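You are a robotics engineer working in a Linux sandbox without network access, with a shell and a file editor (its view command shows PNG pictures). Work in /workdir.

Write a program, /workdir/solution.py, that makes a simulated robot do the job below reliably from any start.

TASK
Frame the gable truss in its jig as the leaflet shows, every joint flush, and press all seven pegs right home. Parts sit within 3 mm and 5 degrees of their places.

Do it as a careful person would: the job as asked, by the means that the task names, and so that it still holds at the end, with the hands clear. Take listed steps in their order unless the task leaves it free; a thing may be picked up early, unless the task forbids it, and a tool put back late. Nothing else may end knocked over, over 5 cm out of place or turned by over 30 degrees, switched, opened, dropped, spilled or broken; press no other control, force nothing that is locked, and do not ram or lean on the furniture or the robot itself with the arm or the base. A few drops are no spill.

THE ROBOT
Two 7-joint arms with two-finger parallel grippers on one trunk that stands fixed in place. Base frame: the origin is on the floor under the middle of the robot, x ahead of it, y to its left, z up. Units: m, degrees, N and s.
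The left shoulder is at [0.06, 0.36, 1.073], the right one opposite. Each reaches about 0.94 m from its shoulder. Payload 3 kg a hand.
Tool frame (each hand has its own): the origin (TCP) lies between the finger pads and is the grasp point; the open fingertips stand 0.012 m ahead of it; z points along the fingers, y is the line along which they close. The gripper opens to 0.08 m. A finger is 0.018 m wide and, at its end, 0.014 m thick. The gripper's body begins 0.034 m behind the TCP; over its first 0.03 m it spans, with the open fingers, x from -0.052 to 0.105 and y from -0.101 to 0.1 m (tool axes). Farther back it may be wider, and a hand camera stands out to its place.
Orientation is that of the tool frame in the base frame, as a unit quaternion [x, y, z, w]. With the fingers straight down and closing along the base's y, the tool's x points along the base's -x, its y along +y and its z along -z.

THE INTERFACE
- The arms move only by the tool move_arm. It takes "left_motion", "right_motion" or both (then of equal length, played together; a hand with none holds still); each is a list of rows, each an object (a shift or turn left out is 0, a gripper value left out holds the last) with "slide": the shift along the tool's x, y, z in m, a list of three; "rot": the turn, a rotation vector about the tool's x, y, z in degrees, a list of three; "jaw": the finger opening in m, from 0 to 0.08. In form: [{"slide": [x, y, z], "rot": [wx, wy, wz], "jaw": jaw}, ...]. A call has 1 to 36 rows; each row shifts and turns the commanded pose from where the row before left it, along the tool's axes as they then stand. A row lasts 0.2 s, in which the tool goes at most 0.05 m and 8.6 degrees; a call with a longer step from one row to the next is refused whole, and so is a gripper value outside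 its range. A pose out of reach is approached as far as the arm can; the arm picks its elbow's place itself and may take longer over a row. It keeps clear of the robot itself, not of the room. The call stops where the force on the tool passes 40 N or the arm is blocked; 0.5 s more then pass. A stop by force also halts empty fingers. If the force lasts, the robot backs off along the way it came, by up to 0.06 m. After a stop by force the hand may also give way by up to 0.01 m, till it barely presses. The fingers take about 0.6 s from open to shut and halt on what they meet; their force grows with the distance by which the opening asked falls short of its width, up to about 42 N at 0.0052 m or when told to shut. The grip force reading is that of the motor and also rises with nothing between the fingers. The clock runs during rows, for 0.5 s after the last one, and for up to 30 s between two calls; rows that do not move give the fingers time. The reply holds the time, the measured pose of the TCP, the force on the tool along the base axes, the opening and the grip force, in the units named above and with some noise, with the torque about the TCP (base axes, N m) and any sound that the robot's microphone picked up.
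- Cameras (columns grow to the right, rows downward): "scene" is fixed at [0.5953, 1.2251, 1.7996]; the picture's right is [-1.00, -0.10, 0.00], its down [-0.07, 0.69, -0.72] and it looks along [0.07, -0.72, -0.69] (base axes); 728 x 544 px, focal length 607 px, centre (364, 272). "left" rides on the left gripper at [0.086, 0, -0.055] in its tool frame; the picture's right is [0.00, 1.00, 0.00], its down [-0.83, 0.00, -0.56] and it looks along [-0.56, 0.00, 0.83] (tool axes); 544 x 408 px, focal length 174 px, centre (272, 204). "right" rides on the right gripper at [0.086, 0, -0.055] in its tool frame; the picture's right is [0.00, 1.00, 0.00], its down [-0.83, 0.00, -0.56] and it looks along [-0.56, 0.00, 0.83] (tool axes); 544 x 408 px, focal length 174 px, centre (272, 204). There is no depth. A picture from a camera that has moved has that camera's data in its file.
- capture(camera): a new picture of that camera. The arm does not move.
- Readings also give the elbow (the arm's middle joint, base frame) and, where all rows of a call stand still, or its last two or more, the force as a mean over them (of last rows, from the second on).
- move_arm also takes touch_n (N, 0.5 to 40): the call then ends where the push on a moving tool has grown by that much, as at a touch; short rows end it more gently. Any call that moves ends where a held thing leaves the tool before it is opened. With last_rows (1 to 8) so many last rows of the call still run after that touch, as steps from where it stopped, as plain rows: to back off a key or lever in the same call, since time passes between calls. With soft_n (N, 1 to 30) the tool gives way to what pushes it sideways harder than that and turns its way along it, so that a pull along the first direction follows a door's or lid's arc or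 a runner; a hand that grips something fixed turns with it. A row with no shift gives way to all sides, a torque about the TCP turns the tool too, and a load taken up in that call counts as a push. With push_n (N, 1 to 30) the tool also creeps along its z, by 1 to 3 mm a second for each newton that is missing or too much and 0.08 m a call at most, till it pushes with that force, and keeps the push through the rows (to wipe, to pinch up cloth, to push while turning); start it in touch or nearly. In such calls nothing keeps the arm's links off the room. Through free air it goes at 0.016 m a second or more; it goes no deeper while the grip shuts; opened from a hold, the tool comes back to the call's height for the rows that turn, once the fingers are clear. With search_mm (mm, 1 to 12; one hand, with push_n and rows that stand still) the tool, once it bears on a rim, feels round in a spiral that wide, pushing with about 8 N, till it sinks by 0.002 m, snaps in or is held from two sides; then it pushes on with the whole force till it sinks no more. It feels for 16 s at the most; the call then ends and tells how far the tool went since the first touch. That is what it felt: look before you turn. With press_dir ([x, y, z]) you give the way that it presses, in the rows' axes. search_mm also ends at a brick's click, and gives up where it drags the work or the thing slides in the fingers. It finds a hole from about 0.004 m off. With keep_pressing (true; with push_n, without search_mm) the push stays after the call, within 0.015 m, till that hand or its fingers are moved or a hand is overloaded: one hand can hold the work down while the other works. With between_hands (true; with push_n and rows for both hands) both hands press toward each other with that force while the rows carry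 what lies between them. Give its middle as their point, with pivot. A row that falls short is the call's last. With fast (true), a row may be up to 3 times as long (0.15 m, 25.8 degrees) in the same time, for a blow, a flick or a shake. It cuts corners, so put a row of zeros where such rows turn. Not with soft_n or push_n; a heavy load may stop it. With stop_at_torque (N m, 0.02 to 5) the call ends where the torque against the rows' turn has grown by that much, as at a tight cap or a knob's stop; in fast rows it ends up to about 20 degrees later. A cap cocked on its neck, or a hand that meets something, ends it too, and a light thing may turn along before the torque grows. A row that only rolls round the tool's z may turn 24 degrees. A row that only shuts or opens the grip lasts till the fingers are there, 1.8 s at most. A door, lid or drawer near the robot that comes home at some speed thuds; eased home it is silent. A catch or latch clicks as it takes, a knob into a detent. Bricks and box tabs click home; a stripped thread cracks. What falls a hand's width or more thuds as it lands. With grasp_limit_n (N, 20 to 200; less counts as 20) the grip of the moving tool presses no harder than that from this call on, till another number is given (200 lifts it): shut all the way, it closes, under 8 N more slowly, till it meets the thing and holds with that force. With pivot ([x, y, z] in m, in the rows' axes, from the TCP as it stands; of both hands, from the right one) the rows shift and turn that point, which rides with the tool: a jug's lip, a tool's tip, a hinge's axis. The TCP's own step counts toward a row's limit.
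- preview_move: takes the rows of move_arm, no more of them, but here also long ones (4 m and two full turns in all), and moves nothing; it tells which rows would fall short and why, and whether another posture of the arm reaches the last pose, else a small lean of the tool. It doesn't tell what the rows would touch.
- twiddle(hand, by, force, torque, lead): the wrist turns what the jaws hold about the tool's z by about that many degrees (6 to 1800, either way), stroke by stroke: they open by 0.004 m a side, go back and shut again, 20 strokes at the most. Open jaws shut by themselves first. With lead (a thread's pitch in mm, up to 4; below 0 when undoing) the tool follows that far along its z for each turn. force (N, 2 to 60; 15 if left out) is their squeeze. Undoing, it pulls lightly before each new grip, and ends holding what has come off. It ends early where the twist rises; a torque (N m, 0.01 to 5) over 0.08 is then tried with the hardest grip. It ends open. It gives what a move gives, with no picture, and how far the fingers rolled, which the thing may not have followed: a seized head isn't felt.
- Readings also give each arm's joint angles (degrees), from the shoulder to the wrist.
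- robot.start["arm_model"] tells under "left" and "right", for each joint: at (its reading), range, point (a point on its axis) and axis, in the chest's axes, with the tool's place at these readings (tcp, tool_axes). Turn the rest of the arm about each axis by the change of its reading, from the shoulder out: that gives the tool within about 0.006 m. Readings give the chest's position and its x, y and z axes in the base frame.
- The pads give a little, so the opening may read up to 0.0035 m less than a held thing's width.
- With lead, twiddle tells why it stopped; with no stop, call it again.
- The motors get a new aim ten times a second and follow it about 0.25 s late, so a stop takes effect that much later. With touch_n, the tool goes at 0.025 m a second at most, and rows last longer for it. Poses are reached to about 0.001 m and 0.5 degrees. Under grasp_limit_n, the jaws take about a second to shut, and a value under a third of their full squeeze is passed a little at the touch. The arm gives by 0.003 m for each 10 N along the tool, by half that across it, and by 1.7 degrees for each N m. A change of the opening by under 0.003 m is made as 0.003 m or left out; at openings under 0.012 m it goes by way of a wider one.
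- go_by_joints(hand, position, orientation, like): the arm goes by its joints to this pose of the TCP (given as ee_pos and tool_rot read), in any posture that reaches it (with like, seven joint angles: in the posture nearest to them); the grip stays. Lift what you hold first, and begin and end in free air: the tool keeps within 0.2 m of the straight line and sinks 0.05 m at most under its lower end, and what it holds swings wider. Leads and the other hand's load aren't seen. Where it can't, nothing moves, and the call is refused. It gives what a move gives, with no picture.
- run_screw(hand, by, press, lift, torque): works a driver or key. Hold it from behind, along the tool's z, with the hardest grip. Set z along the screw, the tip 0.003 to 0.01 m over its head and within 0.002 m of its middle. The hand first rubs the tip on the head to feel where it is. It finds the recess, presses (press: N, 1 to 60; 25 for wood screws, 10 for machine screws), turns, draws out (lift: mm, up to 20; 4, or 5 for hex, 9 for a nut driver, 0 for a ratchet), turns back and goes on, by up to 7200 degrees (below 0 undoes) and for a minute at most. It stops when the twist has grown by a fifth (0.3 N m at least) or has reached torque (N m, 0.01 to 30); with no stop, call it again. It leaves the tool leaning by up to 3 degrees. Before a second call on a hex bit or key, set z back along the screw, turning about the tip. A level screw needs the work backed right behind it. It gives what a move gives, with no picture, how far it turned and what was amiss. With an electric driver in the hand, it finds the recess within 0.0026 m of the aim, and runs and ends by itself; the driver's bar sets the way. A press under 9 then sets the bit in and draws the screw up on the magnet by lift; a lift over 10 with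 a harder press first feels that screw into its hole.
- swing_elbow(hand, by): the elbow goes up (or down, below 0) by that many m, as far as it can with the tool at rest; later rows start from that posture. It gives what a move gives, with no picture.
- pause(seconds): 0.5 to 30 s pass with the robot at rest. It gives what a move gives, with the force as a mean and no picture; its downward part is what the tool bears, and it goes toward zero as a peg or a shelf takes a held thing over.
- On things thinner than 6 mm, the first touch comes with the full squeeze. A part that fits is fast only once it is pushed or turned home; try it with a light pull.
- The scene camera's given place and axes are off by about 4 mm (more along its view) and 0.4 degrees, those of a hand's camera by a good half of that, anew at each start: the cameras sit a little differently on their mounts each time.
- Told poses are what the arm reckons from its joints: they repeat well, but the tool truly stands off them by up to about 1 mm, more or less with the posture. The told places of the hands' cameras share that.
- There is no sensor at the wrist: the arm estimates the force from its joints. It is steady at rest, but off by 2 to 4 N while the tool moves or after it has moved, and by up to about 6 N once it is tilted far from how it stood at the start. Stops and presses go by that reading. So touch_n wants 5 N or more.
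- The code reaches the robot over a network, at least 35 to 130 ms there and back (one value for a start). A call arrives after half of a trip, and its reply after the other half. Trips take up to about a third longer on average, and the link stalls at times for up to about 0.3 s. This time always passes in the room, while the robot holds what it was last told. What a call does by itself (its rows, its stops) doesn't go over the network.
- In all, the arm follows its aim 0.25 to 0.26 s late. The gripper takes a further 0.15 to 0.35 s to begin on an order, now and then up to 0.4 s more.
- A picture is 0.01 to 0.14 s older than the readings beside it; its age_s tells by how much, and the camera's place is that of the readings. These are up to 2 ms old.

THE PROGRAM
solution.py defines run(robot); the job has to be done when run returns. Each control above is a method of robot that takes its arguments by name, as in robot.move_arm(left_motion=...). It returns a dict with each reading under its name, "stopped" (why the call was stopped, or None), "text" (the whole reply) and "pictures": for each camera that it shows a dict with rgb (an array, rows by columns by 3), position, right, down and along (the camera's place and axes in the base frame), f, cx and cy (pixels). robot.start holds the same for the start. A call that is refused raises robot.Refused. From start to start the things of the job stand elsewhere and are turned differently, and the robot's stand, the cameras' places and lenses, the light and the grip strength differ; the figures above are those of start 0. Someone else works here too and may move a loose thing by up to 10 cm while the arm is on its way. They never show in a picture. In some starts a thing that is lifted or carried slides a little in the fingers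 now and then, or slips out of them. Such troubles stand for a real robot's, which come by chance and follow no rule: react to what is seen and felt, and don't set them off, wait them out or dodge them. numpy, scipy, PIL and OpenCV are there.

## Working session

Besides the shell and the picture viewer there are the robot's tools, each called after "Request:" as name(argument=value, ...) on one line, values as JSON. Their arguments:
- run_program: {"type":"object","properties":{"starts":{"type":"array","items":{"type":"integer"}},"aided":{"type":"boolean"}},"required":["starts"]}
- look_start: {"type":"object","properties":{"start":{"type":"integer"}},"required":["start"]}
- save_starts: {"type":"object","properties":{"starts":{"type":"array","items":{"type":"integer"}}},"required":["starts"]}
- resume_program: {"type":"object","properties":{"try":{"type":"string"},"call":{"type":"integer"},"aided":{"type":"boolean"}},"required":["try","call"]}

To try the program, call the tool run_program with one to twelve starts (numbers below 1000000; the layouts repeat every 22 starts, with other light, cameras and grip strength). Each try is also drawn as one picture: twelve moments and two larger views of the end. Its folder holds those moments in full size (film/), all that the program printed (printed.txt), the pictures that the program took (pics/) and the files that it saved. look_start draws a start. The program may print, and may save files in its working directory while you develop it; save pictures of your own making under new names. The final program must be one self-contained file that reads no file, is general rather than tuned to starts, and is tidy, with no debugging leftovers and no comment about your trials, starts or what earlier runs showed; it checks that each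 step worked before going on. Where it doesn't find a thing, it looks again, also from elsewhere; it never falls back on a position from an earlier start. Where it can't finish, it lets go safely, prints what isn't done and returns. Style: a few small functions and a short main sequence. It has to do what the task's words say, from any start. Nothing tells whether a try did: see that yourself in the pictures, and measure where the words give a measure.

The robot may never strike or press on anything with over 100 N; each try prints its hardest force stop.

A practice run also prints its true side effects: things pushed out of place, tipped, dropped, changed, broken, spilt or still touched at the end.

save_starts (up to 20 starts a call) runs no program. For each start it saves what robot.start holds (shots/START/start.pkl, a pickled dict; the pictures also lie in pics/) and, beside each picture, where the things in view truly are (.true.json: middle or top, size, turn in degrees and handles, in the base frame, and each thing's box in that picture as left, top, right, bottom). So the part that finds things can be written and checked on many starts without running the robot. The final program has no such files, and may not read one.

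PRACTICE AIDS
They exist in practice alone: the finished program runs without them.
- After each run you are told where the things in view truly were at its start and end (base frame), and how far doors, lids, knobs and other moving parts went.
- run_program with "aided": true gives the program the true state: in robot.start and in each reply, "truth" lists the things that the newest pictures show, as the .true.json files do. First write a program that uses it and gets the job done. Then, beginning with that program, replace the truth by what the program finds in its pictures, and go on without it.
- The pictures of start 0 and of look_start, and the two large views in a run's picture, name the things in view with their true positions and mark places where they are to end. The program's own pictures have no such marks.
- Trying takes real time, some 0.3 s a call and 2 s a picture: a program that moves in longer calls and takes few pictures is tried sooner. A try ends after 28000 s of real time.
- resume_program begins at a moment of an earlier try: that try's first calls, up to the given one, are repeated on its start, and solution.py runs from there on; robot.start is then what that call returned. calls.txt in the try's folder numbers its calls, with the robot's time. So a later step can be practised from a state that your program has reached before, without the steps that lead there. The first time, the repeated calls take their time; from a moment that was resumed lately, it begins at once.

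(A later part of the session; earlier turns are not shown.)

```bash
cd /workdir/dev; sed -n 1,40p src/b_vision.py; cat src/c_arm.py src/d_frame.py
```

```text
# ---------------------------------------------------------------- seeing

CAMERA = frame((0.0856, 0, -0.0545), -34.2 * Y) @ frame(turn=90 * Z)    # a hand camera in its tool's frame
WORK_AREA = np.array([(-0.28, -0.85), (0.4, 0.85)])


class View:
    """A picture and its camera's pose; `jaw` tells where the fingers hide a hand camera's view."""

    def __init__(self, picture, base=HOME, mount=HOME, jaw=None):
        self.rgb = np.float32(picture["rgb"])
        self.focal, self.middle = picture["f"], np.array([picture["cx"], picture["cy"]]) - 0.5
        axes = np.transpose([picture["right"], picture["down"], picture["along"]])
        self.told = frame(picture["position"], turn_of(axes))
        self.pose = base @ self.told @ mount
        self.free = np.zeros(self.rgb.shape[:2], np.uint8)
        self.free[4:-4, 4:-4] = 1
        if jaw is not None:
            self.hide_gripper(jaw / 2)

    def hide_gripper(self, half):
        tip = lattice((-0.011, 0.011), (half - 0.002, half + 0.017), (-0.013, 0.014))
        stem = np.r_[lattice((-0.012, 0.012), (half, half + 0.019), [-0.008]),
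                     lattice((-0.014, 0.014), (half + 0.003, half + 0.031), (-0.024, -0.04))]
        for corners, side in itertools.product((tip, stem), (1, -1)):
            pixels = self.project(apply(self.pose @ inv(CAMERA), corners * [1, side, 1]))
            cv2.fillConvexPoly(self.free, cv2.convexHull(np.int32(pixels.round())), 0)
        self.free[int(self.middle[1] + 0.77 * self.focal):] = 0

    def project(self, points):
        seen = apply(inv(self.pose), points)
        return self.middle + self.focal * seen[..., :2] / np.maximum(seen[..., 2:], 1e-4)


def sample(image, pixels):
    shape = pixels.shape[:-1] + image.shape[2:]
    if not pixels.size:
        return np.zeros(shape)
    where = np.clip(pixels, -9, 9999).astype(np.float32).reshape(len(pixels), -1, 2)
    return cv2.remap(image, where, None, cv2.INTER_LINEAR).reshape(shape)
# ---------------------------------------------------------------- the arms

OPEN = 0.08
SAFE_HEIGHT = 0.095         # an empty hand passes over everything at this height of its TCP


def pointing_down(xyz, yaw, lean=0.0):
    """A tool pose whose camera looks toward `yaw`; a lean above 0 lowers the camera."""
    return frame(xyz, yaw * Z) @ frame(turn=(180 - lean) * Y)


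def hand_points(jaw):
    """Points on the fingers, the palm and the camera, with a little margin, in the tool's frame."""
    finger = [(0, 0.013), (0.008, 0.013), (0.015, 0.013), (0, 0), (0.016, 0), (0, -0.012), (0.019, -0.012),
              (0.01, -0.023), (0.028, -0.023)]
    return np.vstack([[(x, side * (jaw / 2 + y), z) for x in (-0.01, 0, 0.01) for side in (1, -1) for y, z in finger],
                      lattice(np.linspace(-0.025, 0.025, 6), np.linspace(-0.102, 0.102, 23), [-0.031]),
                      lattice([-0.052], np.linspace(-0.04, 0.04, 9), [-0.056]),
                      lattice((0.075, 0.085, 0.095, 0.105), np.linspace(-0.024, 0.024, 7), [-0.035])])


class Arm:
    def __init__(self, robot, side):
        self.robot, self.side, self.reading = robot, side, robot.start
        model = robot.start["arm_model"][side]
        self.shoulder = np.add(robot.start["chest position"], model["point"][0])
        upward = -np.sign(np.dot(model["axis"][6], np.array(model["tool_axes"])[2]))
        self.roll_range = np.sort(upward * np.array(model["range"][6]))
        self.base = frame((-0.6, 0, -BOARD_HEIGHT))     # the robot's base in the jig's frame, rough until it is seen
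        self.mount = HOME                   # the camera's mounting error
        self.shift = self.twist = HOME      # from the told tool pose to the one that the last picture showed
        self.aim = self.told()              # the commanded pose, from which the next rows go on
        self.jaw, self.snaps = OPEN, 0
        self.balance = np.ones(3)           # takes the colour cast out of the camera's pictures

    def told(self):
        return frame(self.reading[self.side + "_ee_pos"],
                     Rotation.from_quat(self.reading[self.side + "_tool_rot"]).as_rotvec(degrees=True))

    @property
    def tool(self):
        return self.shift @ self.base @ self.told() @ self.twist

    @property
    def width(self):
        return self.reading[self.side + "_width"]

    @property
    def force(self):
        return np.array(self.reading[self.side + "_wrist_force"])

    @property
    def winding(self):
        """How far the upper arm has wound about itself. This grows as the arm works, and ends at a joint's stop."""
        return abs(self.reading[self.side + "_joint angles"][2])

    def heading(self, point):
        return bearing(np.asarray(point)[:2] - apply(self.base, self.shoulder)[:2])

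    def posture(self, tool):
        """For a tool pose: the wrist's distance from the shoulder, the last joint's roll, the sine of the wrist's bend."""
        axis = tool[:3, 2]
        flange = tool[:3, 3] - 0.207 * axis - apply(self.base, self.shoulder)
        outward = unit(flange - axis * (flange @ axis))
        roll = np.degrees(np.arctan2(-outward @ tool[:3, 1], -outward @ tool[:3, 0]))
        wrist, middle = flange - 0.088 * outward, self.roll_range.mean()
        stretch = norm(wrist)
        slope = np.arccos(min(1, (stretch ** 2 + 0.048) / (0.786 * stretch))) - np.arcsin(wrist[2] / stretch) + 0.21
        forearm = np.cos(slope) * unit(wrist * [1, 1, 0]) - np.sin(slope) * Z
        return stretch, middle + (roll - middle + 180) % 360 - 180, forearm @ outward

    def strain(self, tool):
        """0 for an easy pose, more near the arm's limits, infinite beyond them."""
        stretch, roll, bend = self.posture(tool)
        spare = min(roll - self.roll_range[0], self.roll_range[1] - roll)
        if not 0.34 < stretch < 0.714 or spare < 12:
            return np.inf
        return (max(0, (stretch - 0.69) / 0.012) ** 2 + max(0, (30 - spare) / 12) ** 2 + abs(roll) / 300
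                + 20 * norm(tool[:2, 2]) * max(0, 0.5 - bend))

    def send(self, rows, **options):
        """Play rows. Returns why they were stopped, if they were."""
        for first in range(0, len(rows), 36):
            self.reading = self.robot.move_arm(**{self.side + "_motion": rows[first:first + 36]}, **options)
            self.snaps += "snap" in self.reading["text"]
            stopped = self.reading["stopped"] or "out of reach" * ("out of reach" in self.reading["text"])
            if stopped:
                break
        told = self.told()
        if stopped and "on the row's line" not in stopped:
            self.aim = told
        elif norm((self.aim - told)[:3, 3]) > 0.0008 and self.force[2] < 5:
            self.aim = frame(told[:3, 3], turn_of(self.aim))
        return stopped

    def move(self, tool, jaw=None, step=0.045, **options):
        """Go straight to a tool pose, turning the way that the last joint allows."""
        start, self.aim = self.aim, inv(self.shift @ self.base) @ tool @ inv(self.twist)
        yaws = [self.posture(pose)[1] + self.heading(pose[:3, 3]) for pose in (self.base @ start, tool)]
        spin, way = (yaws[1] - yaws[0]) * Z, self.aim[:3, 3] - start[:3, 3]
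        tilt = turn_of(inv(frame(turn=spin) @ start) @ self.aim)
        count = int(1.5 * max(norm(way) / step, (norm(spin) + norm(tilt)) / 8)) + 1
        poses = [frame(start[:3, 3] + t * way, t * spin) @ frame(turn=turn_of(start)) @ frame(turn=t * tilt)
                 for t in (u * u * (3 - 2 * u) for u in np.linspace(0, 1, count + 1))]
        steps = [inv(a) @ b for a, b in zip(poses, poses[1:])]
        rows = [{"slide": s[:3, 3].tolist(), "rot": turn_of(s).tolist()} for s in steps] + [{}]
        if jaw is not None and jaw != self.jaw:
            rows[0]["jaw"] = self.jaw = float(jaw)
            rows += [{}] * (6 - len(rows))
        return self.send(rows, **options)

    def set_jaw(self, *openings):
        self.jaw = float(openings[-1])
        if self.send([{"jaw": float(opening)} for opening in openings] + [{}]):
            self.send([{"jaw": self.jaw}, {}])

    def close_on(self, width):
        """Ease the fingers shut. Returns whether they hold a thing of this width."""
        self.set_jaw(width + 0.003, width, 0)
        return self.holds(width)

    def holds(self, width):
        return abs(self.width - width) < 0.004

    def travel(self, tool, jaw=None, height=SAFE_HEIGHT, step=0.045):
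        """Rise, cross on the robot's side of the leaflet, and come down."""
        here = self.tool
        start, end = (raised(pose, max(0, height - pose[2, 3])) for pose in (here, tool))
        route = [start, end]
        if abs(start[1, 3] - end[1, 3]) > 0.1:
            route[1:1] = [frame(min(0, 0.1 - p[0, 3]) * X) @ p for p in route if abs(p[1, 3]) > 0.25]
        for pose in route:
            if min(norm((pose - other)[:3, 3]) for other in (self.tool, tool)) > 0.004:
                if self.move(pose, jaw if pose is end else None, step):
                    return
        self.move(tool, jaw, step)

    def nudge(self, by, step=0.003, **options):
        return self.move(frame(by) @ self.shift @ self.base @ self.aim @ self.twist, step=step, **options)

    def press(self, limit):
        """Bear down step by step, easing off sideways loads, up to a force or until something snaps home."""
        rest = self.force
        for _ in range(18):
            load = self.force - rest
            if load[2] > (12 if self.snaps else limit):
                break
            self.nudge(np.r_[0.00012 * load[:2], -0.003 if load[2] < 25 else -0.002])

    def set_down(self):
        """Lower whatever the hand still holds until it rests, and let go."""
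        if self.jaw == 0 and self.width > 0.005:
            self.nudge(-self.tool[2, 3] * Z, touch_n=10)
            self.set_jaw(min(self.width + 0.008, OPEN))

    def is_at(self, tool):
        return norm((tool - self.tool)[:3, 3]) < 0.015

    def park(self):
        """Draw back to the robot's side, and there unwind the arm."""
        way = np.array([0.44, 0.55 * self.shoulder[1], -0.08])
        told = pointing_down(self.shoulder + way, bearing(way))
        for _ in range(3):
            if not self.is_at(self.base @ told):
                self.travel(self.base @ told, OPEN)
        if self.winding > 15 or not self.is_at(self.base @ told):
            self.reading = self.robot.go_by_joints(hand=self.side, position=told[:3, 3].tolist(),
                                                   orientation=Rotation.from_matrix(told[:3, :3]).as_quat().tolist(),
                                                   like=[float(bearing(way)), -5, 0, 138, 0, 47, 0])
            self.aim = self.told()

    def capture(self):
        picture = self.robot.capture(camera=self.side)["pictures"][self.side]
        view = View(picture, self.base, self.mount, self.width)
        view.rgb *= self.balance
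        return view

    def trust(self, view):
        """Take the tool's pose from a view that has been set right on the jig's lines."""
        seen, told = view.pose @ inv(CAMERA @ self.mount), self.base @ self.told()
        self.shift, self.twist = frame(seen[:3, 3] - told[:3, 3]), frame(turn=turn_of(inv(told) @ seen))

    def viewpoint(self, point, height, roll=0.0, lean=0.0):
        """A pose at this height from which the camera sees the point: over it, or as near as the arm gets."""
        yaw = self.heading(point)
        outward = frame(turn=yaw * Z)[:3, 0]
        poses = [pointing_down(np.r_[point[:2], height] + d * outward, yaw + roll, lean)
                 for d in sorted(np.arange(-0.9, 0.4, 0.02), key=abs)]
        return min(poses, key=self.strain)

    def calibrate(self):
        """Find the camera's mounting error, its colour cast and the jig's exact place from views of the board."""
        def errors(v):
            base, mount = frame(v[:3] / 1000, v[3:6]) @ self.base, frame(v[6:9] / 1000, v[9:])
            gaps = [inv(true) @ base @ told @ mount for told, true in pairs]
            return np.r_[np.ravel([(g[:3, 3] * 3000, turn_of(g) * 12) for g in gaps]),
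                         v * [0.02, 0.02, 0.1, 3, 3, 0.3, 0.4, 0.4, 0.4, 3, 3, 3]]

        pairs, views = [], []
        spot = (0.04, np.clip(apply(self.base, self.shoulder)[1], -0.2, 0.2) * 0.8)
        for height, roll, lean in ((0.2, 0, -10), (0.14, 0, 22), (0.11, 80, 0), (0.08, 0, -28), (0.11, -80, 0)):
            self.travel(self.viewpoint(spot, height, roll, lean), OPEN)
            views.append(self.capture())
            jig, share = fit(JIG, HOME, views[-1:], (15, 15, 8, 1, 1, 2), 11)
            if share > 0.5:
                pairs.append((views[-1].told, inv(jig) @ views[-1].pose))
                self.base = frame(-jig[:3, 3]) @ self.base
        if len(pairs) < 2:
            raise Trouble("the %s camera does not find the jig's lines" % self.side)
        best = least_squares(errors, np.zeros(12), loss="soft_l1").x
        self.base, self.mount = frame(best[:3] / 1000, best[3:6]) @ self.base, frame(best[6:9] / 1000, best[9:])
        for view in views:
            view.pose = self.base @ view.told @ self.mount
        self.balance = colour_balance(views[0])
        self.trust(views[-1])
# ---------------------------------------------------------------- the bench

LOOKOUTS = [(0.04, -0.55), (0.1, -0.25), (0.14, -0.08), (0.14, 0.1), (0.1, 0.35), (0.04, 0.65),
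            (-0.12, 0.5), (-0.1, 0.2), (-0.1, -0.1), (-0.12, -0.4), (-0.12, -0.7)]


class Bench:
    """The two arms, and where the things are known to lie."""

    def __init__(self, robot):
        self.robot = robot
        self.arms = [Arm(robot, "left"), Arm(robot, "right")]
        self.poses = {}
        self.racked = list(PEGS)

    def others(self, but=None):
        return [(thing, pose) for thing, pose in self.poses.items() if thing is not but]

    def clashes(self, points, but=None):
        """Whether any of the points lies in the bench, the jig or a thing."""
        return ((points[:, 2] < floor_under(points)).any()
                or any(shape.holds(apply(inv(pose), points)).any() for shape, pose in self.others(but) + [(JIG, HOME)]))

    def use(self, arm):
        for other in self.arms:
            if other is not arm or arm.winding > 40:
                other.park()
        return arm

    def look(self, arm):
        """A hand camera's view, set right on whatever it shows of the jig's lines."""
        view = arm.capture()
        jig, share = fit(JIG, HOME, [view], (1, 1, 1, 0.15, 0.15, 0.15), 3, self.others())
        if share > 0.5:
            view.pose = inv(jig) @ view.pose
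        arm.trust(view)
        return view

    def refit(self, thing, views, slack, reach):
        """Update a thing's pose from views. Returns whether it was there."""
        pose, share = fit(thing, self.poses[thing], views, slack, reach, self.others(thing))
        if share < 0.55:
            return False
        if thing in TIMBERS and apply(pose - thing.levelled(pose), thing.core)[:, 2].max() < 0.006:
            pose, _ = fit(thing, thing.levelled(pose), views, (3, 3, 0.02, 0.02, 0.02, 1), 7, self.others(thing))
        self.poses[thing] = pose
        return True

    def survey(self, spots, height, rolls=(0,)):
        """Views of some spots by the hand nearest to them; rolling the hand shows them from other sides."""
        arm = self.use(min(self.arms, key=lambda a: abs(apply(a.base, a.shoulder)[1] - np.mean(spots, axis=0)[1])))
        views = []
        for spot, roll in itertools.product(spots, rolls):
            arm.travel(arm.viewpoint(spot, height, roll), OPEN)
            views.append(self.look(arm))
        return views

    def inspect(self):
        """See where the timbers on the board now lie."""
        views = self.survey([(0.05, -0.15), (0.14, 0), (0.05, 0.15)], 0.16)
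        for timber in TIMBERS:
            if floor_under((self.poses[timber] @ timber.centre)[:3, 3]) == 0:
                if not self.refit(timber, views, (6, 4, 4, 0.3, 0.3, 2), 11):
                    self.seek(timber)

    def find(self, thing, views, area, fallen):
        """Search an area for a thing, without taking its mirror image for it. Returns whether it was found."""
        pose, share = search(thing, views, self.others(), area, fallen)
        if share < 0.68:
            return False
        if thing.twin:
            rival, rival_share = search(thing.twin, views, self.others(), area, fallen)
            if rival_share > share and overlap(thing, pose, [(thing.twin, rival)]) > 0.4:
                return False
        self.poses[thing] = pose
        if thing is RACK:
            self.restock(views)
        return True

    def restock(self, views):
        """See which slots of the peg block hold a peg; the nearest ones are to be used first."""
        fits = [fit(PEGS[0], self.poses[RACK] @ frame(slot), views, (1, 1, 0.5, 1, 1, 0.01), 3, self.others())
                for slot in RACK.slots]
        found = [pose for pose, _ in sorted(fits, key=lambda f: -f[1])[:len(self.racked)]]
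        shoulder = apply(self.arms[1].base, self.arms[1].shoulder)
        self.poses.update(zip(self.racked, sorted(found, key=lambda pose: norm(pose[:3, 3] - shoulder))))

    def seek(self, thing):
        """Look for a thing round where it was last known to be, then along the whole bench."""
        if thing in self.racked:
            slot = self.poses.get(thing, HOME)
            self.poses = {other: pose for other, pose in self.others() if other not in self.racked}
            self.seek(RACK)
            if norm((self.poses[thing] - slot)[:3, 3]) > 0.004:
                return
            self.racked.remove(thing)
        last = [(self.poses.pop(thing) @ thing.centre)[:2, 3]] if thing in self.poses else []
        for spot in last + [spot - 0.04 for spot in last] + LOOKOUTS:
            if thing in PEGS:
                views = self.survey([spot], 0.12, rolls=(180, 90, 0, -90))
            else:
                views = self.survey(spot + rectangle(-0.05, 0.11, -0.07, 0.07), 0.18)
            if self.find(thing, views, np.clip(spot + np.array([[-0.22], [0.24]]), *WORK_AREA), thing is not RACK):
                return
        raise Trouble("the %s is not in sight" % thing.name)


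def locate_jig(bench):
    """The jig's pose in the robot's frame, from the first pictures or else with the arms drawn back."""
    pictures = bench.robot.start["pictures"]
    for _ in range(2):
        jig = find_jig([View(picture, jaw=None if name == "scene" else OPEN) for name, picture in pictures.items()])
        if jig is not None:
            return frame(jig[:3, 3], bearing(jig[:3, 0]) * Z)
        for arm in bench.arms:
            arm.park()
        pictures = {name: bench.robot.capture(camera=name)["pictures"][name] for name in pictures}
    raise Trouble("the jig is not in sight")


def measure_bench(bench):
    """Find the jig, calibrate both hand cameras on it, and find the timbers and the pegs."""
    jig, views = locate_jig(bench), []
    for arm in bench.arms:
        arm.base = inv(jig)
    for arm, side in zip(bench.arms[::-1], (-1, 1)):
        bench.use(arm).calibrate()
        views += bench.survey([(-0.1, 0.2 * side), (-0.06, 0.47 * side), (0.08, 0.55 * side)], 0.2)
    for thing in sorted(TIMBERS, key=lambda t: -len(t.core)) + [RACK]:
        bench.find(thing, views, WORK_AREA, fallen=False)
    for thing in TIMBERS + [RACK]:
        if thing not in bench.poses:
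            bench.seek(thing)
```

```bash
cd /workdir/dev; cat src/e_pegs.py src/z_main.py
```

```text
# ---------------------------------------------------------------- carrying

CARRY_HEIGHT = 0.064        # a carried thing's underside passes over the truss and the pegs
HOVER = 0.05                # a held thing is lined up this far over its goal
CHANCE = np.random.default_rng(0)
PEG_START = 0.025           # a peg is let go in its hole with its foot this high


def grip_width(thing, grip):
    return thing.height if abs(grip[2, 1]) > 0.9 else thing.width


def finger_room(bench, thing, pose, grip):
    """How much wider than the thing the fingers can open there; 0 if the hand does not fit."""
    askew = thing in TIMBERS and abs(turn_of(inv(bench.poses[thing]) @ thing.squared(bench.poses[thing]))).max() > 8
    return next((gap for gap in (0.016 + 0.014 * askew, 0.016, 0.006)
                 if not bench.clashes(apply(pose @ grip, hand_points(grip_width(thing, grip) + gap)), thing)), 0)


def offset(thing, pose, goal=HOME):
    """How far a thing's worst point is from the goal: sideways, and in height."""
    gaps = apply(pose, thing.core) - apply(goal, thing.core)
    return norm(gaps[:, :2], axis=1).max(), abs(gaps[:, 2]).max()


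def stands_in(pose, hole):
    ends = apply(pose, [0 * Z, PEG_LENGTH * Z]) - hole
    return norm(ends[:, :2], axis=1).max() < 0.008 and ends[:, 2].min() < 0.031


def slipped(timber, grip, seen):
    """The grip after what has plainly slid or tipped; the rest is known better than a view so close shows it."""
    shift, pitch = (seen - grip)[:3, 3], turn_of(inv(grip) @ seen)[1]
    along = shift @ timber.axis
    shift -= (shift @ grip[:3, 1]) * grip[:3, 1] + along * (abs(along) < 0.003) * timber.axis
    return frame(shift) @ grip @ frame(turn=pitch * (abs(pitch) > 2) * Y)


class Carry:
    """One hand takes a thing in one grip (the tool's pose in the thing's frame) and lifts or slides it to a goal."""

    def __init__(self, bench, thing, arm, grip, goal, lifted):
        self.bench, self.thing, self.arm, self.grip, self.goal, self.lifted = bench, thing, arm, grip, goal, lifted
        self.width = grip_width(thing, grip)
        self.disturbed = False  # whether the thing has come down on something, or fallen onto the board

    def run(self):
        """Do the carry, or take the thing back if it cannot be left at its goal. Then see where it really is."""
        if self.grasp():
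            self.bench.racked = [peg for peg in self.bench.racked if peg is not self.thing]
            origin = self.arm.tool @ inv(self.grip)
            if not self.lifted:
                self.slide()
            elif not self.lift_and_lower() and self.arm.holds(self.width):
                self.goal = origin
                self.lift_and_lower()
            self.bench.poses[self.thing] = self.arm.tool @ inv(self.grip)
        if not self.let_go():
            self.bench.seek(self.thing)
            self.disturbed |= floor_under(apply(self.bench.poses[self.thing], self.thing.core)).max() == 0

    def grasp(self):
        bench, thing, arm = self.bench, self.thing, self.bench.use(self.arm)
        pose = thing.squared(bench.poses[thing])
        tool, gap = pose @ self.grip, finger_room(bench, thing, pose, self.grip)
        arm.travel(raised(tool, max(0.03, 0.076 - tool[2, 3])), min(self.width + gap, OPEN))
        if not bench.refit(thing, [bench.look(arm)], (6, 6, 1.5, 1, 1, 3 if thing in TIMBERS else 0.01), 11):
            return False
        tool = thing.squared(bench.poses[thing]) @ self.grip
        arm.move(raised(tool, max(0.027, 0.055 - tool[2, 3])))
        arm.move(tool, step=0.004, touch_n=10)
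        if (arm.tool - tool)[2, 3] > 0.003 or not arm.close_on(self.width):
            return False
        self.grip = self.grip @ frame((inv(tool) @ arm.tool)[:3, 3] * [1, 0, 1])
        return True

    def measure(self):
        """See how the thing sits in the fingers and, for a peg over a hole, just where that is."""
        bench, thing, arm = self.bench, self.thing, self.arm
        bench.poses[thing] = arm.tool @ inv(self.grip)
        view = bench.look(arm)
        (fast, fast_share), (slid, slid_share) = (
            fit(thing, arm.tool @ inv(self.grip), [view], (along, 1, down, 0.7, 5, 1 if thing in TIMBERS else 0.01),
                reach, bench.others(thing)) for along, down, reach in ((1, 0.05, 7), (6, 4, 16)))
        if max(fast_share, slid_share) > 0.55:
            seen = inv(slid if slid_share > fast_share + 0.08 else fast) @ arm.tool
            self.grip = slipped(thing, self.grip, seen) if thing in TIMBERS else seen
        if thing in PEGS and any(stands_in(self.goal, hole) for hole in HOLES):
            hole, share = fit(PEG_HOLE, raised(self.goal, -PEG_START), [view], (3, 3, 0.01, 0.01, 0.01, 0.01), 5)
            if share > 0.6:
                self.goal = raised(hole, PEG_START)

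    def slide(self):
        tool = self.goal @ self.grip
        self.arm.move(raised(tool, (self.arm.tool - tool)[2, 3]), step=0.012)

    def lift_and_lower(self):
        """Ease the thing down onto its goal, trying a little to each side where it catches.

        Returns whether it can be let go there.
        """
        arm, tool = self.arm, self.goal @ self.grip
        hang = tool[2, 3] - apply(self.goal, np.vstack(self.thing.prisms))[:, 2].min()
        arm.move(raised(arm.tool, 0.025), step=0.008)
        arm.travel(raised(tool, HOVER), height=CARRY_HEIGHT + hang, step=0.025)
        if not arm.is_at(raised(tool, HOVER)):
            return False
        for aside in (0.002 if self.thing in PEGS else 0.0012) * np.array([0 * X, 0 * X, -X, X, Y, -Y]):
            for _ in range(3):
                if not arm.holds(self.width):
                    return False
                arm.move(raised(tool, HOVER), step=0.01)
                before = self.grip
                self.measure()
                tool = frame(frame(turn=bearing(tool[:, 0]) * Z)[:3, :3] @ aside) @ self.goal @ self.grip
                if max(offset(self.thing, inv(self.grip), inv(before))) < 0.006:
                    break
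            arm.move(raised(tool, HOVER - 0.005), step=0.005)
            arm.move(raised(tool, -0.005), step=0.003, touch_n=10)
            if (arm.tool - tool)[2, 3] < 0.004:
                return True
            self.disturbed = True
        return self.thing in TIMBERS

    def let_go(self):
        arm, held = self.arm, self.arm.holds(self.width)
        arm.set_jaw(min(max(arm.jaw, self.width + 0.006, arm.width + 0.006 * (arm.jaw == 0)), OPEN))
        arm.move(raised(arm.tool, max(0.03, 0.105 - arm.tool[2, 3])), step=0.012)
        return held and self.bench.refit(self.thing, [self.bench.look(arm)], (2, 2, 5, 1, 1, 1), 11)


# ---------------------------------------------------------------- planning

def timber_grips(timber, pose, lifted):
    """Ways to hold a timber that lies like this, as (cost, grip). To slide it, any hold will do."""
    rolls = round(timber.roll(pose))
    lying, (width, height) = timber.lying(rolls), timber.section(rolls)
    leeway, cants = (0.045, [0]) if lifted else (0.2, [0, -8, 8])
    spots = [(shift, 0, height - 0.01) for shift in (timber.solid if rolls else timber.shifts) if abs(shift) <= leeway]
    spots += [] if rolls or 0 in timber.shifts else [(0, 0, timber.centre[2, 3])]
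    grips = [(5 * (spot[0] / leeway) ** 2 + abs(lean) / 10 + abs(cant) + 200 * rise,
              inv(lying) @ pointing_down(spot + rise * Z, flip, lean) @ frame(turn=cant * X))
             for spot, rise, flip, lean, cant in itertools.product(spots, (0, 0.006), (0, 180), range(-24, 31, 6), cants)]
    return [(cost, grip) for cost, grip in grips if not timber.holds(apply(grip, hand_points(width + 0.016))).any()]


def peg_grips(upright):
    """Ways to hold a peg, as (cost, grip): by its top to set it upright, else across or by both ends."""
    if upright:
        return ([(abs(lean) / 10, Peg.centre @ pointing_down((0, 0, 0), 0, lean)) for lean in range(-30, 43, 6)]
                + [(5, Peg.centre @ pointing_down((-0.0105, 0, -0.003), 0, lean)) for lean in (36, 45)])
    middle = frame(PEG_LENGTH / 2 * Z, -90 * Y)
    return ([(abs(x) * 50 + abs(lean) / 20, middle @ pointing_down((x, 0, 0.0075 + abs(lean) / 8000), 0, lean))
             for x in (0, -0.012, 0.012, -0.024, 0.024) for lean in (0, -20, 20)]
            + [(2 + abs(y) * 200, middle @ pointing_down((0, y, 0.0075), 90)) for y in (0, -0.006, 0.006)])


def alike(thing, pose):
    """The poses that cannot be told from this one: a peg may be turned about its axis, and end for end."""
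    pose = thing.squared(pose)
    if thing not in PEGS:
        return [pose]
    axis = pose[:3, 2]
    level = frame(pose[:3, 3], bearing(axis) * Z) @ frame(turn=np.degrees(np.arctan2(norm(axis[:2]), axis[2])) * Y)
    return [level @ flip @ frame(turn=spin * Z)
            for flip in (HOME, frame(PEG_LENGTH * Z, 180 * X)) for spin in range(0, 360, 15)]


def stance(bench, thing, arm, grip, pose):
    """The easiest way for an arm to hold a thing there in this grip, as (strain, the thing's pose)."""
    ways = [(max(arm.strain(p @ grip), arm.strain(raised(p @ grip, 0.07))) + 5 * abs((p @ grip)[2, 1]), p)
            for p in alike(thing, pose) if (p @ grip)[2, 2] < -0.55]
    return next((way for way in sorted(ways, key=lambda w: w[0])
                 if way[0] < np.inf and finger_room(bench, thing, way[1], grip)), (np.inf, None))


def has_room(bench, thing, pose, margin):
    """Whether the thing would be clear of the others there."""
    points = apply(pose, thing.table[::3, :3] / 1000)
    around = lattice((-margin, 0, margin), (-margin, margin), points[:, 2].min() + np.array([0.005, 0.025]))
    return not bench.clashes(np.vstack(points * [1, 1, 0] + around[:, None]), thing)


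def lies_free(bench, thing, pose, margin):
    """Whether the thing would lie on one level there, on the bench and clear of the others."""
    points = apply(pose, thing.table[:, :3] / 1000)
    return np.ptp(floor_under(points)) == 0 and points[:, 0].min() > BENCH_FRONT and has_room(bench, thing, pose, margin)


def resting_places(bench, thing):
    """Free places on and round the board where a thing can wait for another grip."""
    spots, rolls = [lattice([0.17], (-0.28, -0.2, 0.2, 0.28), range(0, 360, 30))], 0
    if thing in PEGS:
        spots += [lattice((-0.14, 0.05), (-0.42, -0.33, -0.15, 0.15, 0.33), range(0, 180, 30))]
    else:
        spots += [lattice((-0.14, 0.13), (-0.3, -0.2, 0, 0.2), (90, -90)), lattice([0.08], (-0.5, -0.42, 0.42, 0.5), (0, 180))]
        rolls = round(thing.roll(bench.poses[thing]))
    poses = [frame((*spot[:2], floor_under(spot)), spot[2] * Z) @ thing.lying(rolls) for spot in np.vstack(spots)]
    yield from (pose for pose in poses if lies_free(bench, thing, pose, 0.01))


def sliding_places(bench, timber):
    """Places nearer the robot to which a timber can be slid in a straight line."""
    start = bench.poses[timber]
    for yaw in range(90, 271, 15):
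        way = [frame(frame(turn=yaw * Z)[:3, 0] * d) @ start for d in np.arange(0.02, 0.21, 0.02)]
        yield from list(itertools.takewhile(lambda pose: lies_free(bench, timber, pose, 0.005), way))[1::2]


def plan_carry(bench, thing, stages, variety=0.0):
    """The next carry toward a thing's place, or None.

    Each stage is (goals, grips, whether it is lifted). The first one ends in the place itself; each later one
    is needed only where those before it are out of reach, and ends where one of them can begin.
    `variety` blurs the costs, so that a grip that keeps failing gives way to another.
    """
    def best_from(pose):
        best = (np.inf, None, None)
        for cost, carry in sorted(carries, key=lambda c: c[0]):
            if cost < best[0]:
                strain, start = stance(bench, thing, carry.arm, carry.grip, pose)
                best = min(best, (cost + strain, carry, start), key=lambda c: c[0])
        return best

    carries = []
    for number, (places, grips, lifted) in enumerate(stages):
        goals = sorted(((4 + 1.5 * best_from(pose)[0] if number else 0, pose) for pose in places), key=lambda g: g[0])
        for arm, (cost, grip) in itertools.product(bench.arms, grips):
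            ends = ((onward, *stance(bench, thing, arm, grip, goal)) for onward, goal in goals if onward < np.inf)
            for onward, strain, goal in itertools.islice((end for end in ends if end[1] < np.inf), 3):
                carries.append((cost + onward + strain + variety * CHANCE.random(), Carry(bench, thing, arm, grip, goal, lifted)))
        cost, carry, start = best_from(bench.poses[thing])
        if cost < 5 + 5 * number:
            break
    if carry and thing in PEGS:
        bench.poses[thing] = start
    return carry
# ---------------------------------------------------------------- the job

TRIES = 14                  # carries allowed for one part


def unplaced(bench):
    return [timber for timber in TIMBERS
            if timber not in bench.poses or np.greater(offset(timber, bench.poses[timber]), (0.003, 0.004)).any()]


def topmost(bench, timber):
    """The timber itself, or the later one that has to come off it first."""
    lifted = raised(bench.poses[timber], 0.03)
    return next((topmost(bench, later) for later in TIMBERS[TIMBERS.index(timber) + 1:]
                 if overlap(timber, lifted, [(later, bench.poses[later])]) > 0.01), timber)


def stage(bench, timber, goals, lifted=True):
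    return goals, timber_grips(timber, bench.poses[timber], lifted), lifted


def plan_aside(bench, wanted):
    """A carry that lays aside a timber which lies on the wanted one or keeps the hands from it."""
    def gap(thing, pose):
        return cdist(apply(pose, thing.core), apply(bench.poses[wanted], wanted.core)).min()

    movable = unplaced(bench) + [topmost(bench, wanted)]
    for timber, pose in sorted(bench.others(wanted), key=lambda other: gap(*other)):
        if timber in movable and timber is topmost(bench, timber) and gap(timber, pose) < 0.1:
            places = (place for place in resting_places(bench, timber) if gap(timber, place) > 0.1)
            carry = plan_carry(bench, timber, [stage(bench, timber, places)])
            if carry:
                return carry
    raise Trouble("no hand can take the %s where it lies" % wanted.name)


def plan_timber(bench, timber, goals, variety):
    stages = [stage(bench, timber, goals), stage(bench, timber, resting_places(bench, timber)),
              stage(bench, timber, sliding_places(bench, timber), lifted=False)]
    free = timber is topmost(bench, timber)
    return free and plan_carry(bench, timber, stages, variety) or plan_aside(bench, timber)


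def brink_places(bench, timber):
    """Places on the board's front edge from which a fallen timber would roll down toward its underside."""
    rolls = round(timber.roll(bench.poses[timber]))
    way = np.sign(rolls)
    for y in np.arange(-0.3, 0.31, 0.05):
        place, landed = (frame((BOARD_FRONT + x, y, z), 90 * way * Z) @ timber.lying(turns)
                         for x, z, turns in ((0.007, 0, rolls), (-0.045, BENCH, rolls - way)))
        if has_room(bench, timber, place, 0.012) and has_room(bench, timber, landed, 0.012):
            yield place


def tip_over(bench, timber, arm):
    """Push a timber off the board's front edge with the shut fingertips."""
    rolls = round(timber.roll(bench.poses[timber]))
    width, height = timber.section(rolls)
    y = apply(bench.poses[timber] @ inv(timber.lying(rolls)), timber.solid[0] * X)[1]
    start = pointing_down((BOARD_FRONT + width / 2 + 0.024, y, height + 0.004), 0)
    bench.use(arm).travel(raised(start, 0.04), 0)
    if not arm.move(start, step=0.004, touch_n=12):
        arm.nudge(-(width / 2 + 0.04) * X, touch_n=12)
    arm.move(raised(arm.tool, 0.06), step=0.012)
    bench.seek(timber)


def true_up(bench, timber):
    """Slide a timber that lies a little off right onto its lines, unless a later one already holds it there."""
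    sideways, height = offset(timber, bench.poses[timber])
    if 0.0014 < sideways < 0.012 and height < 0.004 and topmost(bench, timber) in unplaced(bench) + [timber]:
        carry = plan_carry(bench, timber, [stage(bench, timber, [HOME], lifted=False)])
        if carry:
            carry.run()


def advance(bench, timber, variety):
    """One step toward a timber's place. One that has fallen over is first rolled back, a quarter turn at a time."""
    fallen = round(timber.roll(bench.poses[timber]))
    goals = list(brink_places(bench, timber)) if fallen else [HOME]
    carry = plan_timber(bench, timber, goals, variety)
    carry.run()
    if fallen and any(max(offset(timber, bench.poses[timber], goal)) < 0.006 for goal in goals):
        tip_over(bench, timber, carry.arm)
    elif carry.disturbed or not unplaced(bench):
        bench.inspect()
    for lower in TIMBERS[:4]:
        if lower is timber or carry.disturbed:
            true_up(bench, lower)


def frame_truss(bench):
    """Lay the timbers in the leaflet's order; one that is pushed out of its place is freed and laid again."""
    tries = Counter()
    while unplaced(bench):
        timber = unplaced(bench)[0]
        tries[timber] += 1
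        if tries[timber] > TRIES:
            raise Trouble("the %s would not go into its place" % timber.name)
        advance(bench, timber, max(0, tries[timber] - 2))


def press_peg(bench, carry, hole):
    """Push a peg that stands in its hole with the shut fingertips. Returns whether it went right home."""
    arm, tool = bench.use(carry.arm), carry.goal @ carry.grip
    tool[:3, 3] = hole + PEG_LENGTH * Z - 0.013 * tool[:3, 2]
    arm.snaps = 0
    for _ in range(3):
        arm.travel(raised(tool, 0.035), 0)
        arm.move(raised(tool, 0.008), step=0.003, touch_n=8)
        arm.press(33)
        home = -0.006 < (arm.tool - tool)[2, 3] < (0.007 if arm.snaps else 0.002)
        arm.move(raised(tool, 0.035), step=0.02)
        if home:
            return True
    return False


def rake_strokes(bench, peg):
    """Where shut fingertips can be put on a lying peg and drawn, best first: toward where a grip has most room."""
    def room(points, way):
        return cdist((points + way)[:, :2], walls[walls[:, 2] > middle[2], :2]).min(initial=0.015)

    pose = alike(peg, bench.poses[peg])[0]
    middle, across = apply(pose, PEG_LENGTH / 2 * Z), pose[:3, 1]
    spine = apply(pose, np.linspace(0.005 * Z, 0.05 * Z, 9))
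    walls = ground(middle[:2] + lattice(*[np.arange(-0.1, 0.1, 0.002)] * 2), bench.others(peg))
    fingers = [apply(pose @ grip, np.outer((1, -1), Y) * (grip_width(peg, grip) / 2 + 0.01)) for _, grip in peg_grips(False)]
    ways = lattice((0, -0.012, 0.012, -0.024, 0.024), (0, -0.003, 0.003, -0.01, 0.01)) @ [np.cross(Z, across), across]
    for way in sorted(ways[1:], key=lambda way: 0.1 * way[0] - max(room(pair, way) for pair in fingers)):
        roll = way @ across * across
        for shift, yaw in itertools.product((-roll / 2, 0.005 * across, -0.005 * across), range(0, 360, 90)):
            if room(spine, way) > 0.004 and norm(shift + roll) < 0.009:
                yield pointing_down(middle + shift + (PEG_RADIUS + 0.014) * Z, bearing(across) + yaw), way + roll


def rake_out(bench, peg):
    """Roll or drag a peg out of a corner in which no grip has room."""
    for (tool, way), arm in itertools.product(rake_strokes(bench, peg), bench.arms):
        swept = np.vstack([apply(tool, hand_points(0)) + share * way for share in (0, 0.5, 1)])
        if arm.strain(tool) < 2 and not bench.clashes(swept, peg):
            bench.use(arm).travel(raised(tool, 0.045), 0)
            arm.move(raised(tool, -0.006), step=0.003, touch_n=6)
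            if arm.force[2] < 4:
                arm.nudge(-0.0015 * Z)
            arm.nudge(way, step=0.002, touch_n=15)
            arm.move(raised(arm.tool, 0.06), step=0.008)
            return bench.seek(peg)
    raise Trouble("no hand can take a peg where it lies")


def drive_peg(bench, peg, hole):
    """Stand a peg in its hole, if need be by way of the last hole, which both hands reach, and press it home."""
    for tries in range(TRIES):
        stages = [([frame(hole + PEG_START * Z)], peg_grips(True), True),
                  ([frame(HOLES[-1] + PEG_START * Z)], peg_grips(True), True),
                  (resting_places(bench, peg), peg_grips(False), True)]
        carry = plan_carry(bench, peg, stages, max(0, tries - 1))
        if carry:
            carry.run()
        else:
            rake_out(bench, peg)
        if stands_in(bench.poses[peg], hole):
            carry = plan_carry(bench, peg, stages[:1])
            if carry and press_peg(bench, carry, hole):
                bench.poses[peg] = frame(hole)
                return
            bench.seek(peg)
    raise Trouble("a peg would not go home")


def run(robot):
    bench, driven = Bench(robot), 0
    try:
        measure_bench(bench)
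        frame_truss(bench)
        for peg, hole in zip(PEGS, HOLES):
            drive_peg(bench, peg, hole)
            driven += 1
    except (Trouble, robot.Refused) as trouble:
        left = [timber.name for timber in unplaced(bench)] + ["%d of the pegs" % (len(PEGS) - driven)]
        print("Stopped: %s. Not in place: %s." % (trouble, ", ".join(left)))
    for arm in bench.arms:
        with contextlib.suppress(robot.Refused):
            arm.set_down()
            arm.park()
```

```bash
cd /workdir/dev; cp -r src src_v4; cat ed.py; cat dbg.py; cat t36.py; cat t18.py; awk 'length>120{print FILENAME": "FNR": "length}' src/*.py; sed -n 285,300p src/a_geom.py
```

```text
def sub(f,*pairs):
    f='/workdir/dev/'+f; s=open(f).read()
    for a,b in zip(pairs[::2],pairs[1::2]):
        assert s.count(a)==1,(s.count(a),a)
        s=s.replace(a,b)
    open(f,'w').write(s)
def between(f,a,b,new):
    f='/workdir/dev/'+f; s=open(f).read(); i=s.index(a); j=s.index(b,i+1) if b else len(s)
    open(f,'w').write(s[:i]+new+s[j:])
import pickle as _pk, sys as _sys, time as _time
np.set_printoptions(precision=1, suppress=True, linewidth=200)
_LOG=open('log.txt','w'); _JL=open('joints.txt','w'); _N=[0]; _FITS=[]; _VIEWS={}
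def _log(*a): print(*a,file=_LOG,flush=True)
def _ps(T,C=HOME): return '%s %s'%((T@C)[:3,3]*1000,np.array2string(turn_of(T),precision=2))
class _Robot:
    def __init__(s,r): s.r=r; s.start=r.start; s.Refused=r.Refused
    def __getattr__(s,n):
        def call(**k):
            out=getattr(s.r,n)(**k); _N[0]+=1
            if n=='capture': out['pictures'][k['camera']]['id']=_N[0]
            if 'truth' in out: _Robot.truth=out['truth']
            return out
        return call
_vi=View.__init__
def _vinit(s,picture,base=HOME,mount=HOME,jaw=None):
    _vi(s,picture,base,mount,jaw); s.id=picture.get('id',-len(_VIEWS)-1); _VIEWS[s.id]=({k:v for k,v in picture.items() if k!='rgb'},jaw)
View.__init__=_vinit
_fit=fit
def fit(shape,guess,views,slack,reach,others=()):
    p,sh=_fit(shape,guess,views,slack,reach,others); who=_sys._getframe(1).f_code.co_name
    nm=lambda s:'hole' if s is PEG_HOLE else getattr(s,'name',type(s).__name__)
    if not (who if who[0]!='<' else _sys._getframe(2).f_code.co_name).startswith(('<','find','best_fit','restock')):
        _FITS.append((nm(shape),guess,[(v.id,v.pose) for v in views],slack,reach,[(nm(o),q) for o,q in others],p))
        d=inv(guess@shape.centre)@p@shape.centre
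        if who!='look' or sh<.6: _log('   fit#%d'%(len(_FITS)-1),who,nm(shape),[v.id for v in views],'%.2f'%sh,'d',_ps(d),'' if shape is JIG else 'at %s %s'%(((p@shape.centre)-shape.centre)[:3,3]*1000,np.array2string(turn_of(p),precision=2)))
    return p,sh
def _who():
    f=_sys._getframe(2)
    while f.f_code.co_name in ('move','nudge','set_jaw'): f=f.f_back
    return f.f_code.co_name
_send=Arm.send
_KEYS=('time','left_','right_','chest','left joints','right joints')
def _asend(s,rows,**o):
    r=_send(s,rows,**o); e=(s.told()-s.aim)[:3,3]*1000
    extra=[l for l in s.reading['text'].split('\n') if not l.startswith(_KEYS)]
    _log(_N[0],s.side[0],_who(),s.tool[:3,3]*1000,'w%.1f'%(s.width*1000),'F',s.reading[s.side+'_wrist_force'],{k:v for k,v in o.items() if k!='press_dir'} or '',('LAG %s %s'%(e,s.reading[s.side+'_joint angles'])) if norm(e)>2.5 else '',(r or '').replace('the force on the tool ','').split(';')[0].split('(the')[0].replace('stopped in','STOP'),[x for x in extra if not (r and r in x) and 'stops so far' not in x] or '')
    print(_N[0],s.side[0],_who(),np.int32(s.told()[:3,3]*1000),np.int32(s.reading[s.side+'_joint angles']),file=_JL,flush=True)
    _snap(Bench.me)
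    return r
Arm.send=_asend
def _trace(name,show):
    f=globals().get(name)
    if f is None: return
    def g(*a,**k):
        out=f(*a,**k); _log('>>',name,show(a,out)); _snap(Bench.me); return out
    globals()[name]=g
def _gs(t,g):
    g=inv(t.centre)@g; return '%s lean %d y%+d'%(g[:3,3]*1000,round(-np.degrees(np.arcsin(np.clip(g[2,0],-1,1)))),round(g[1,1]))
_trace('search',lambda a,o:(a[0].name,[v.id for v in a[1]],round(float(o[1]),2),o[0] is not None and _ps(o[0],a[0].centre)))
_trace('plan_carry',lambda a,o:o and (a[1].name,o.arm.side,_gs(a[1],o.grip),_ps(o.goal),o.lifted))
_trace('frame_truss',lambda a,o:str(np.array([offset(t,a[0].poses[t]) for t in TIMBERS]).ravel()*1000))
_trace('press_peg',lambda a,o:(a[2]*1000,o))
_trace('tip_over',lambda a,o:(a[1].name,a[2].side))
_rs=Bench.restock
def _restock(s,v): _rs(s,v); _log('>> restock',[round(float(_fit(PEGS[0],s.poses[RACK]@frame(x),v,(1,1,.5,1,1,.01),3,[(RACK,s.poses[RACK])])[1]),2) for x in RACK.slots])
Bench.restock=_restock
_ALL=TIMBERS+PEGS+[RACK]
_SNAP={}
def _snap(b):
    _SNAP[_N[0]]=([{k:getattr(a,k) for k in ('base','mount','shift','twist','aim','jaw','balance')} for a in b.arms],{_ALL.index(t):p for t,p in b.poses.items()},[_ALL.index(t) for t in b.racked])
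_bi=Bench.__init__
def _binit(s,r): _bi(s,r); Bench.me=s
Bench.__init__=_binit
_run=run
def run(robot):
    t=_time.time()
    try: _run(_Robot(robot))
    finally:
        _pk.dump((_FITS,_VIEWS,[(a.base,a.mount,a.balance) for a in Bench.me.arms],_SNAP),open('fits.pkl','wb')); print('real s',int(_time.time()-t))
# redo all timber seeks of some runs
from t35 import *
import re
for n in sys.argv[1:]:
    r=Run(n); last=None
    for l in open(r.dir+'/log.txt'):
        m=re.match(r">> search \('([a-z ]+)', \[([\d, ]+)\], ([\d.]+), '?(\[.*?\])?",l)
        if not m or m[1].startswith('peg') or m[2].count(',')!=3 or m[2]==last: continue
        last=m[2]; k=[t.name for t in TIMBERS].index(m[1]); t,vs,oth,area=case('%s:%d:%s'%(n,k,m[2])); t0=time.time()
        p,s=search(t,vs,oth,area,True)
        print(n,m[1],vs[0].id,'was',m[3],'now %.2f'%s,*([] if p is None else [np.int32((p@t.centre)[:3,3]*1000),round(t.roll(p)*90),ev(t,p,vs,oth)]),'%ds'%(time.time()-t0),flush=True)
from rp import *
import t6,time,sys,sol
ims=[]
bf=sol.best_fit
def best_fit(*a):
    o=bf(*a); print('%.2f'%o[1],end=' '); best_fit.o=o; return o
sol.best_fit=best_fit
for n in sys.argv[1:]:
    r=Run(n); ids=sorted(r.files); r.arms=[list(a[:2]) for a in r.arms]
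    bal=[colour_balance(r.view(ids[k])) for k in (8,0)]; print(n,np.round(np.array(bal)*100).tolist())
    r.arms=[a+[w] for a,w in zip(r.arms,bal)]
    vs=[r.view(i) for i in ids[5:8]+ids[13:16]]
    b0,J,th=t6.mk(int(n.split('.')[1])%22); b=Bench(b0.robot); b.arms=b0.arms; base=r.arms[0][0]
    for t in sorted(TIMBERS,key=lambda t:-len(t.core))+[RACK]:
        ok=b.find(t,vs,WORK_AREA,False)
        if t is RACK:
            print('rack',ok); ims+=[cv2.resize(overlay(v,[(RACK,best_fit.o[0])],[o for o in b.others(RACK) if o[0] in TIMBERS],3),(400,400)) for v in vs[:3]]
        else: print(t.name,ok and np.round(np.array(offset(t,b.poses[t],base@t6.true_pose(t,th[t.name])))*1000),end='; ')
cv2.imwrite('/tmp/o.png',grid(ims,6 if len(ims)>6 else 3))
src/b_vision.py: 297: 122
src/c_arm.py: 61: 123
src/e_pegs.py: 143: 122
src/e_pegs.py: 187: 121
src/e_pegs.py: 196: 127
src/e_pegs.py: 231: 130
src/z_main.py: 128: 125
                         [(184.1, 14.5, 38), (118.1, 102.5, 38), (0, 260, 38)],
                         hold=(72, 164, 28), axis=(0.6, -0.8), width=38, shifts=range(-180, 181, 15),
                         letters=(-25.2, -17.8))
    return [tie, post] + struts + rafters


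JIG, RACK, TIMBERS = Jig(), Rack(), draw_timbers()
HOLES = sorted((hole * [1, 1, 0] for timber in TIMBERS for hole in timber.peg_holes), key=lambda hole: -hole[1])
PEGS = [Peg() for _ in HOLES]
PEG_HOLE = Shape([[np.zeros((3, 2))]], 1, circle(37.2 * Z, 6.9, BRINK))


def floor_under(points):
    return np.where((abs(points[..., :2] - JIG.centre[:2, 3]) < JIG.board[2]).all(-1), 0, BENCH)
```

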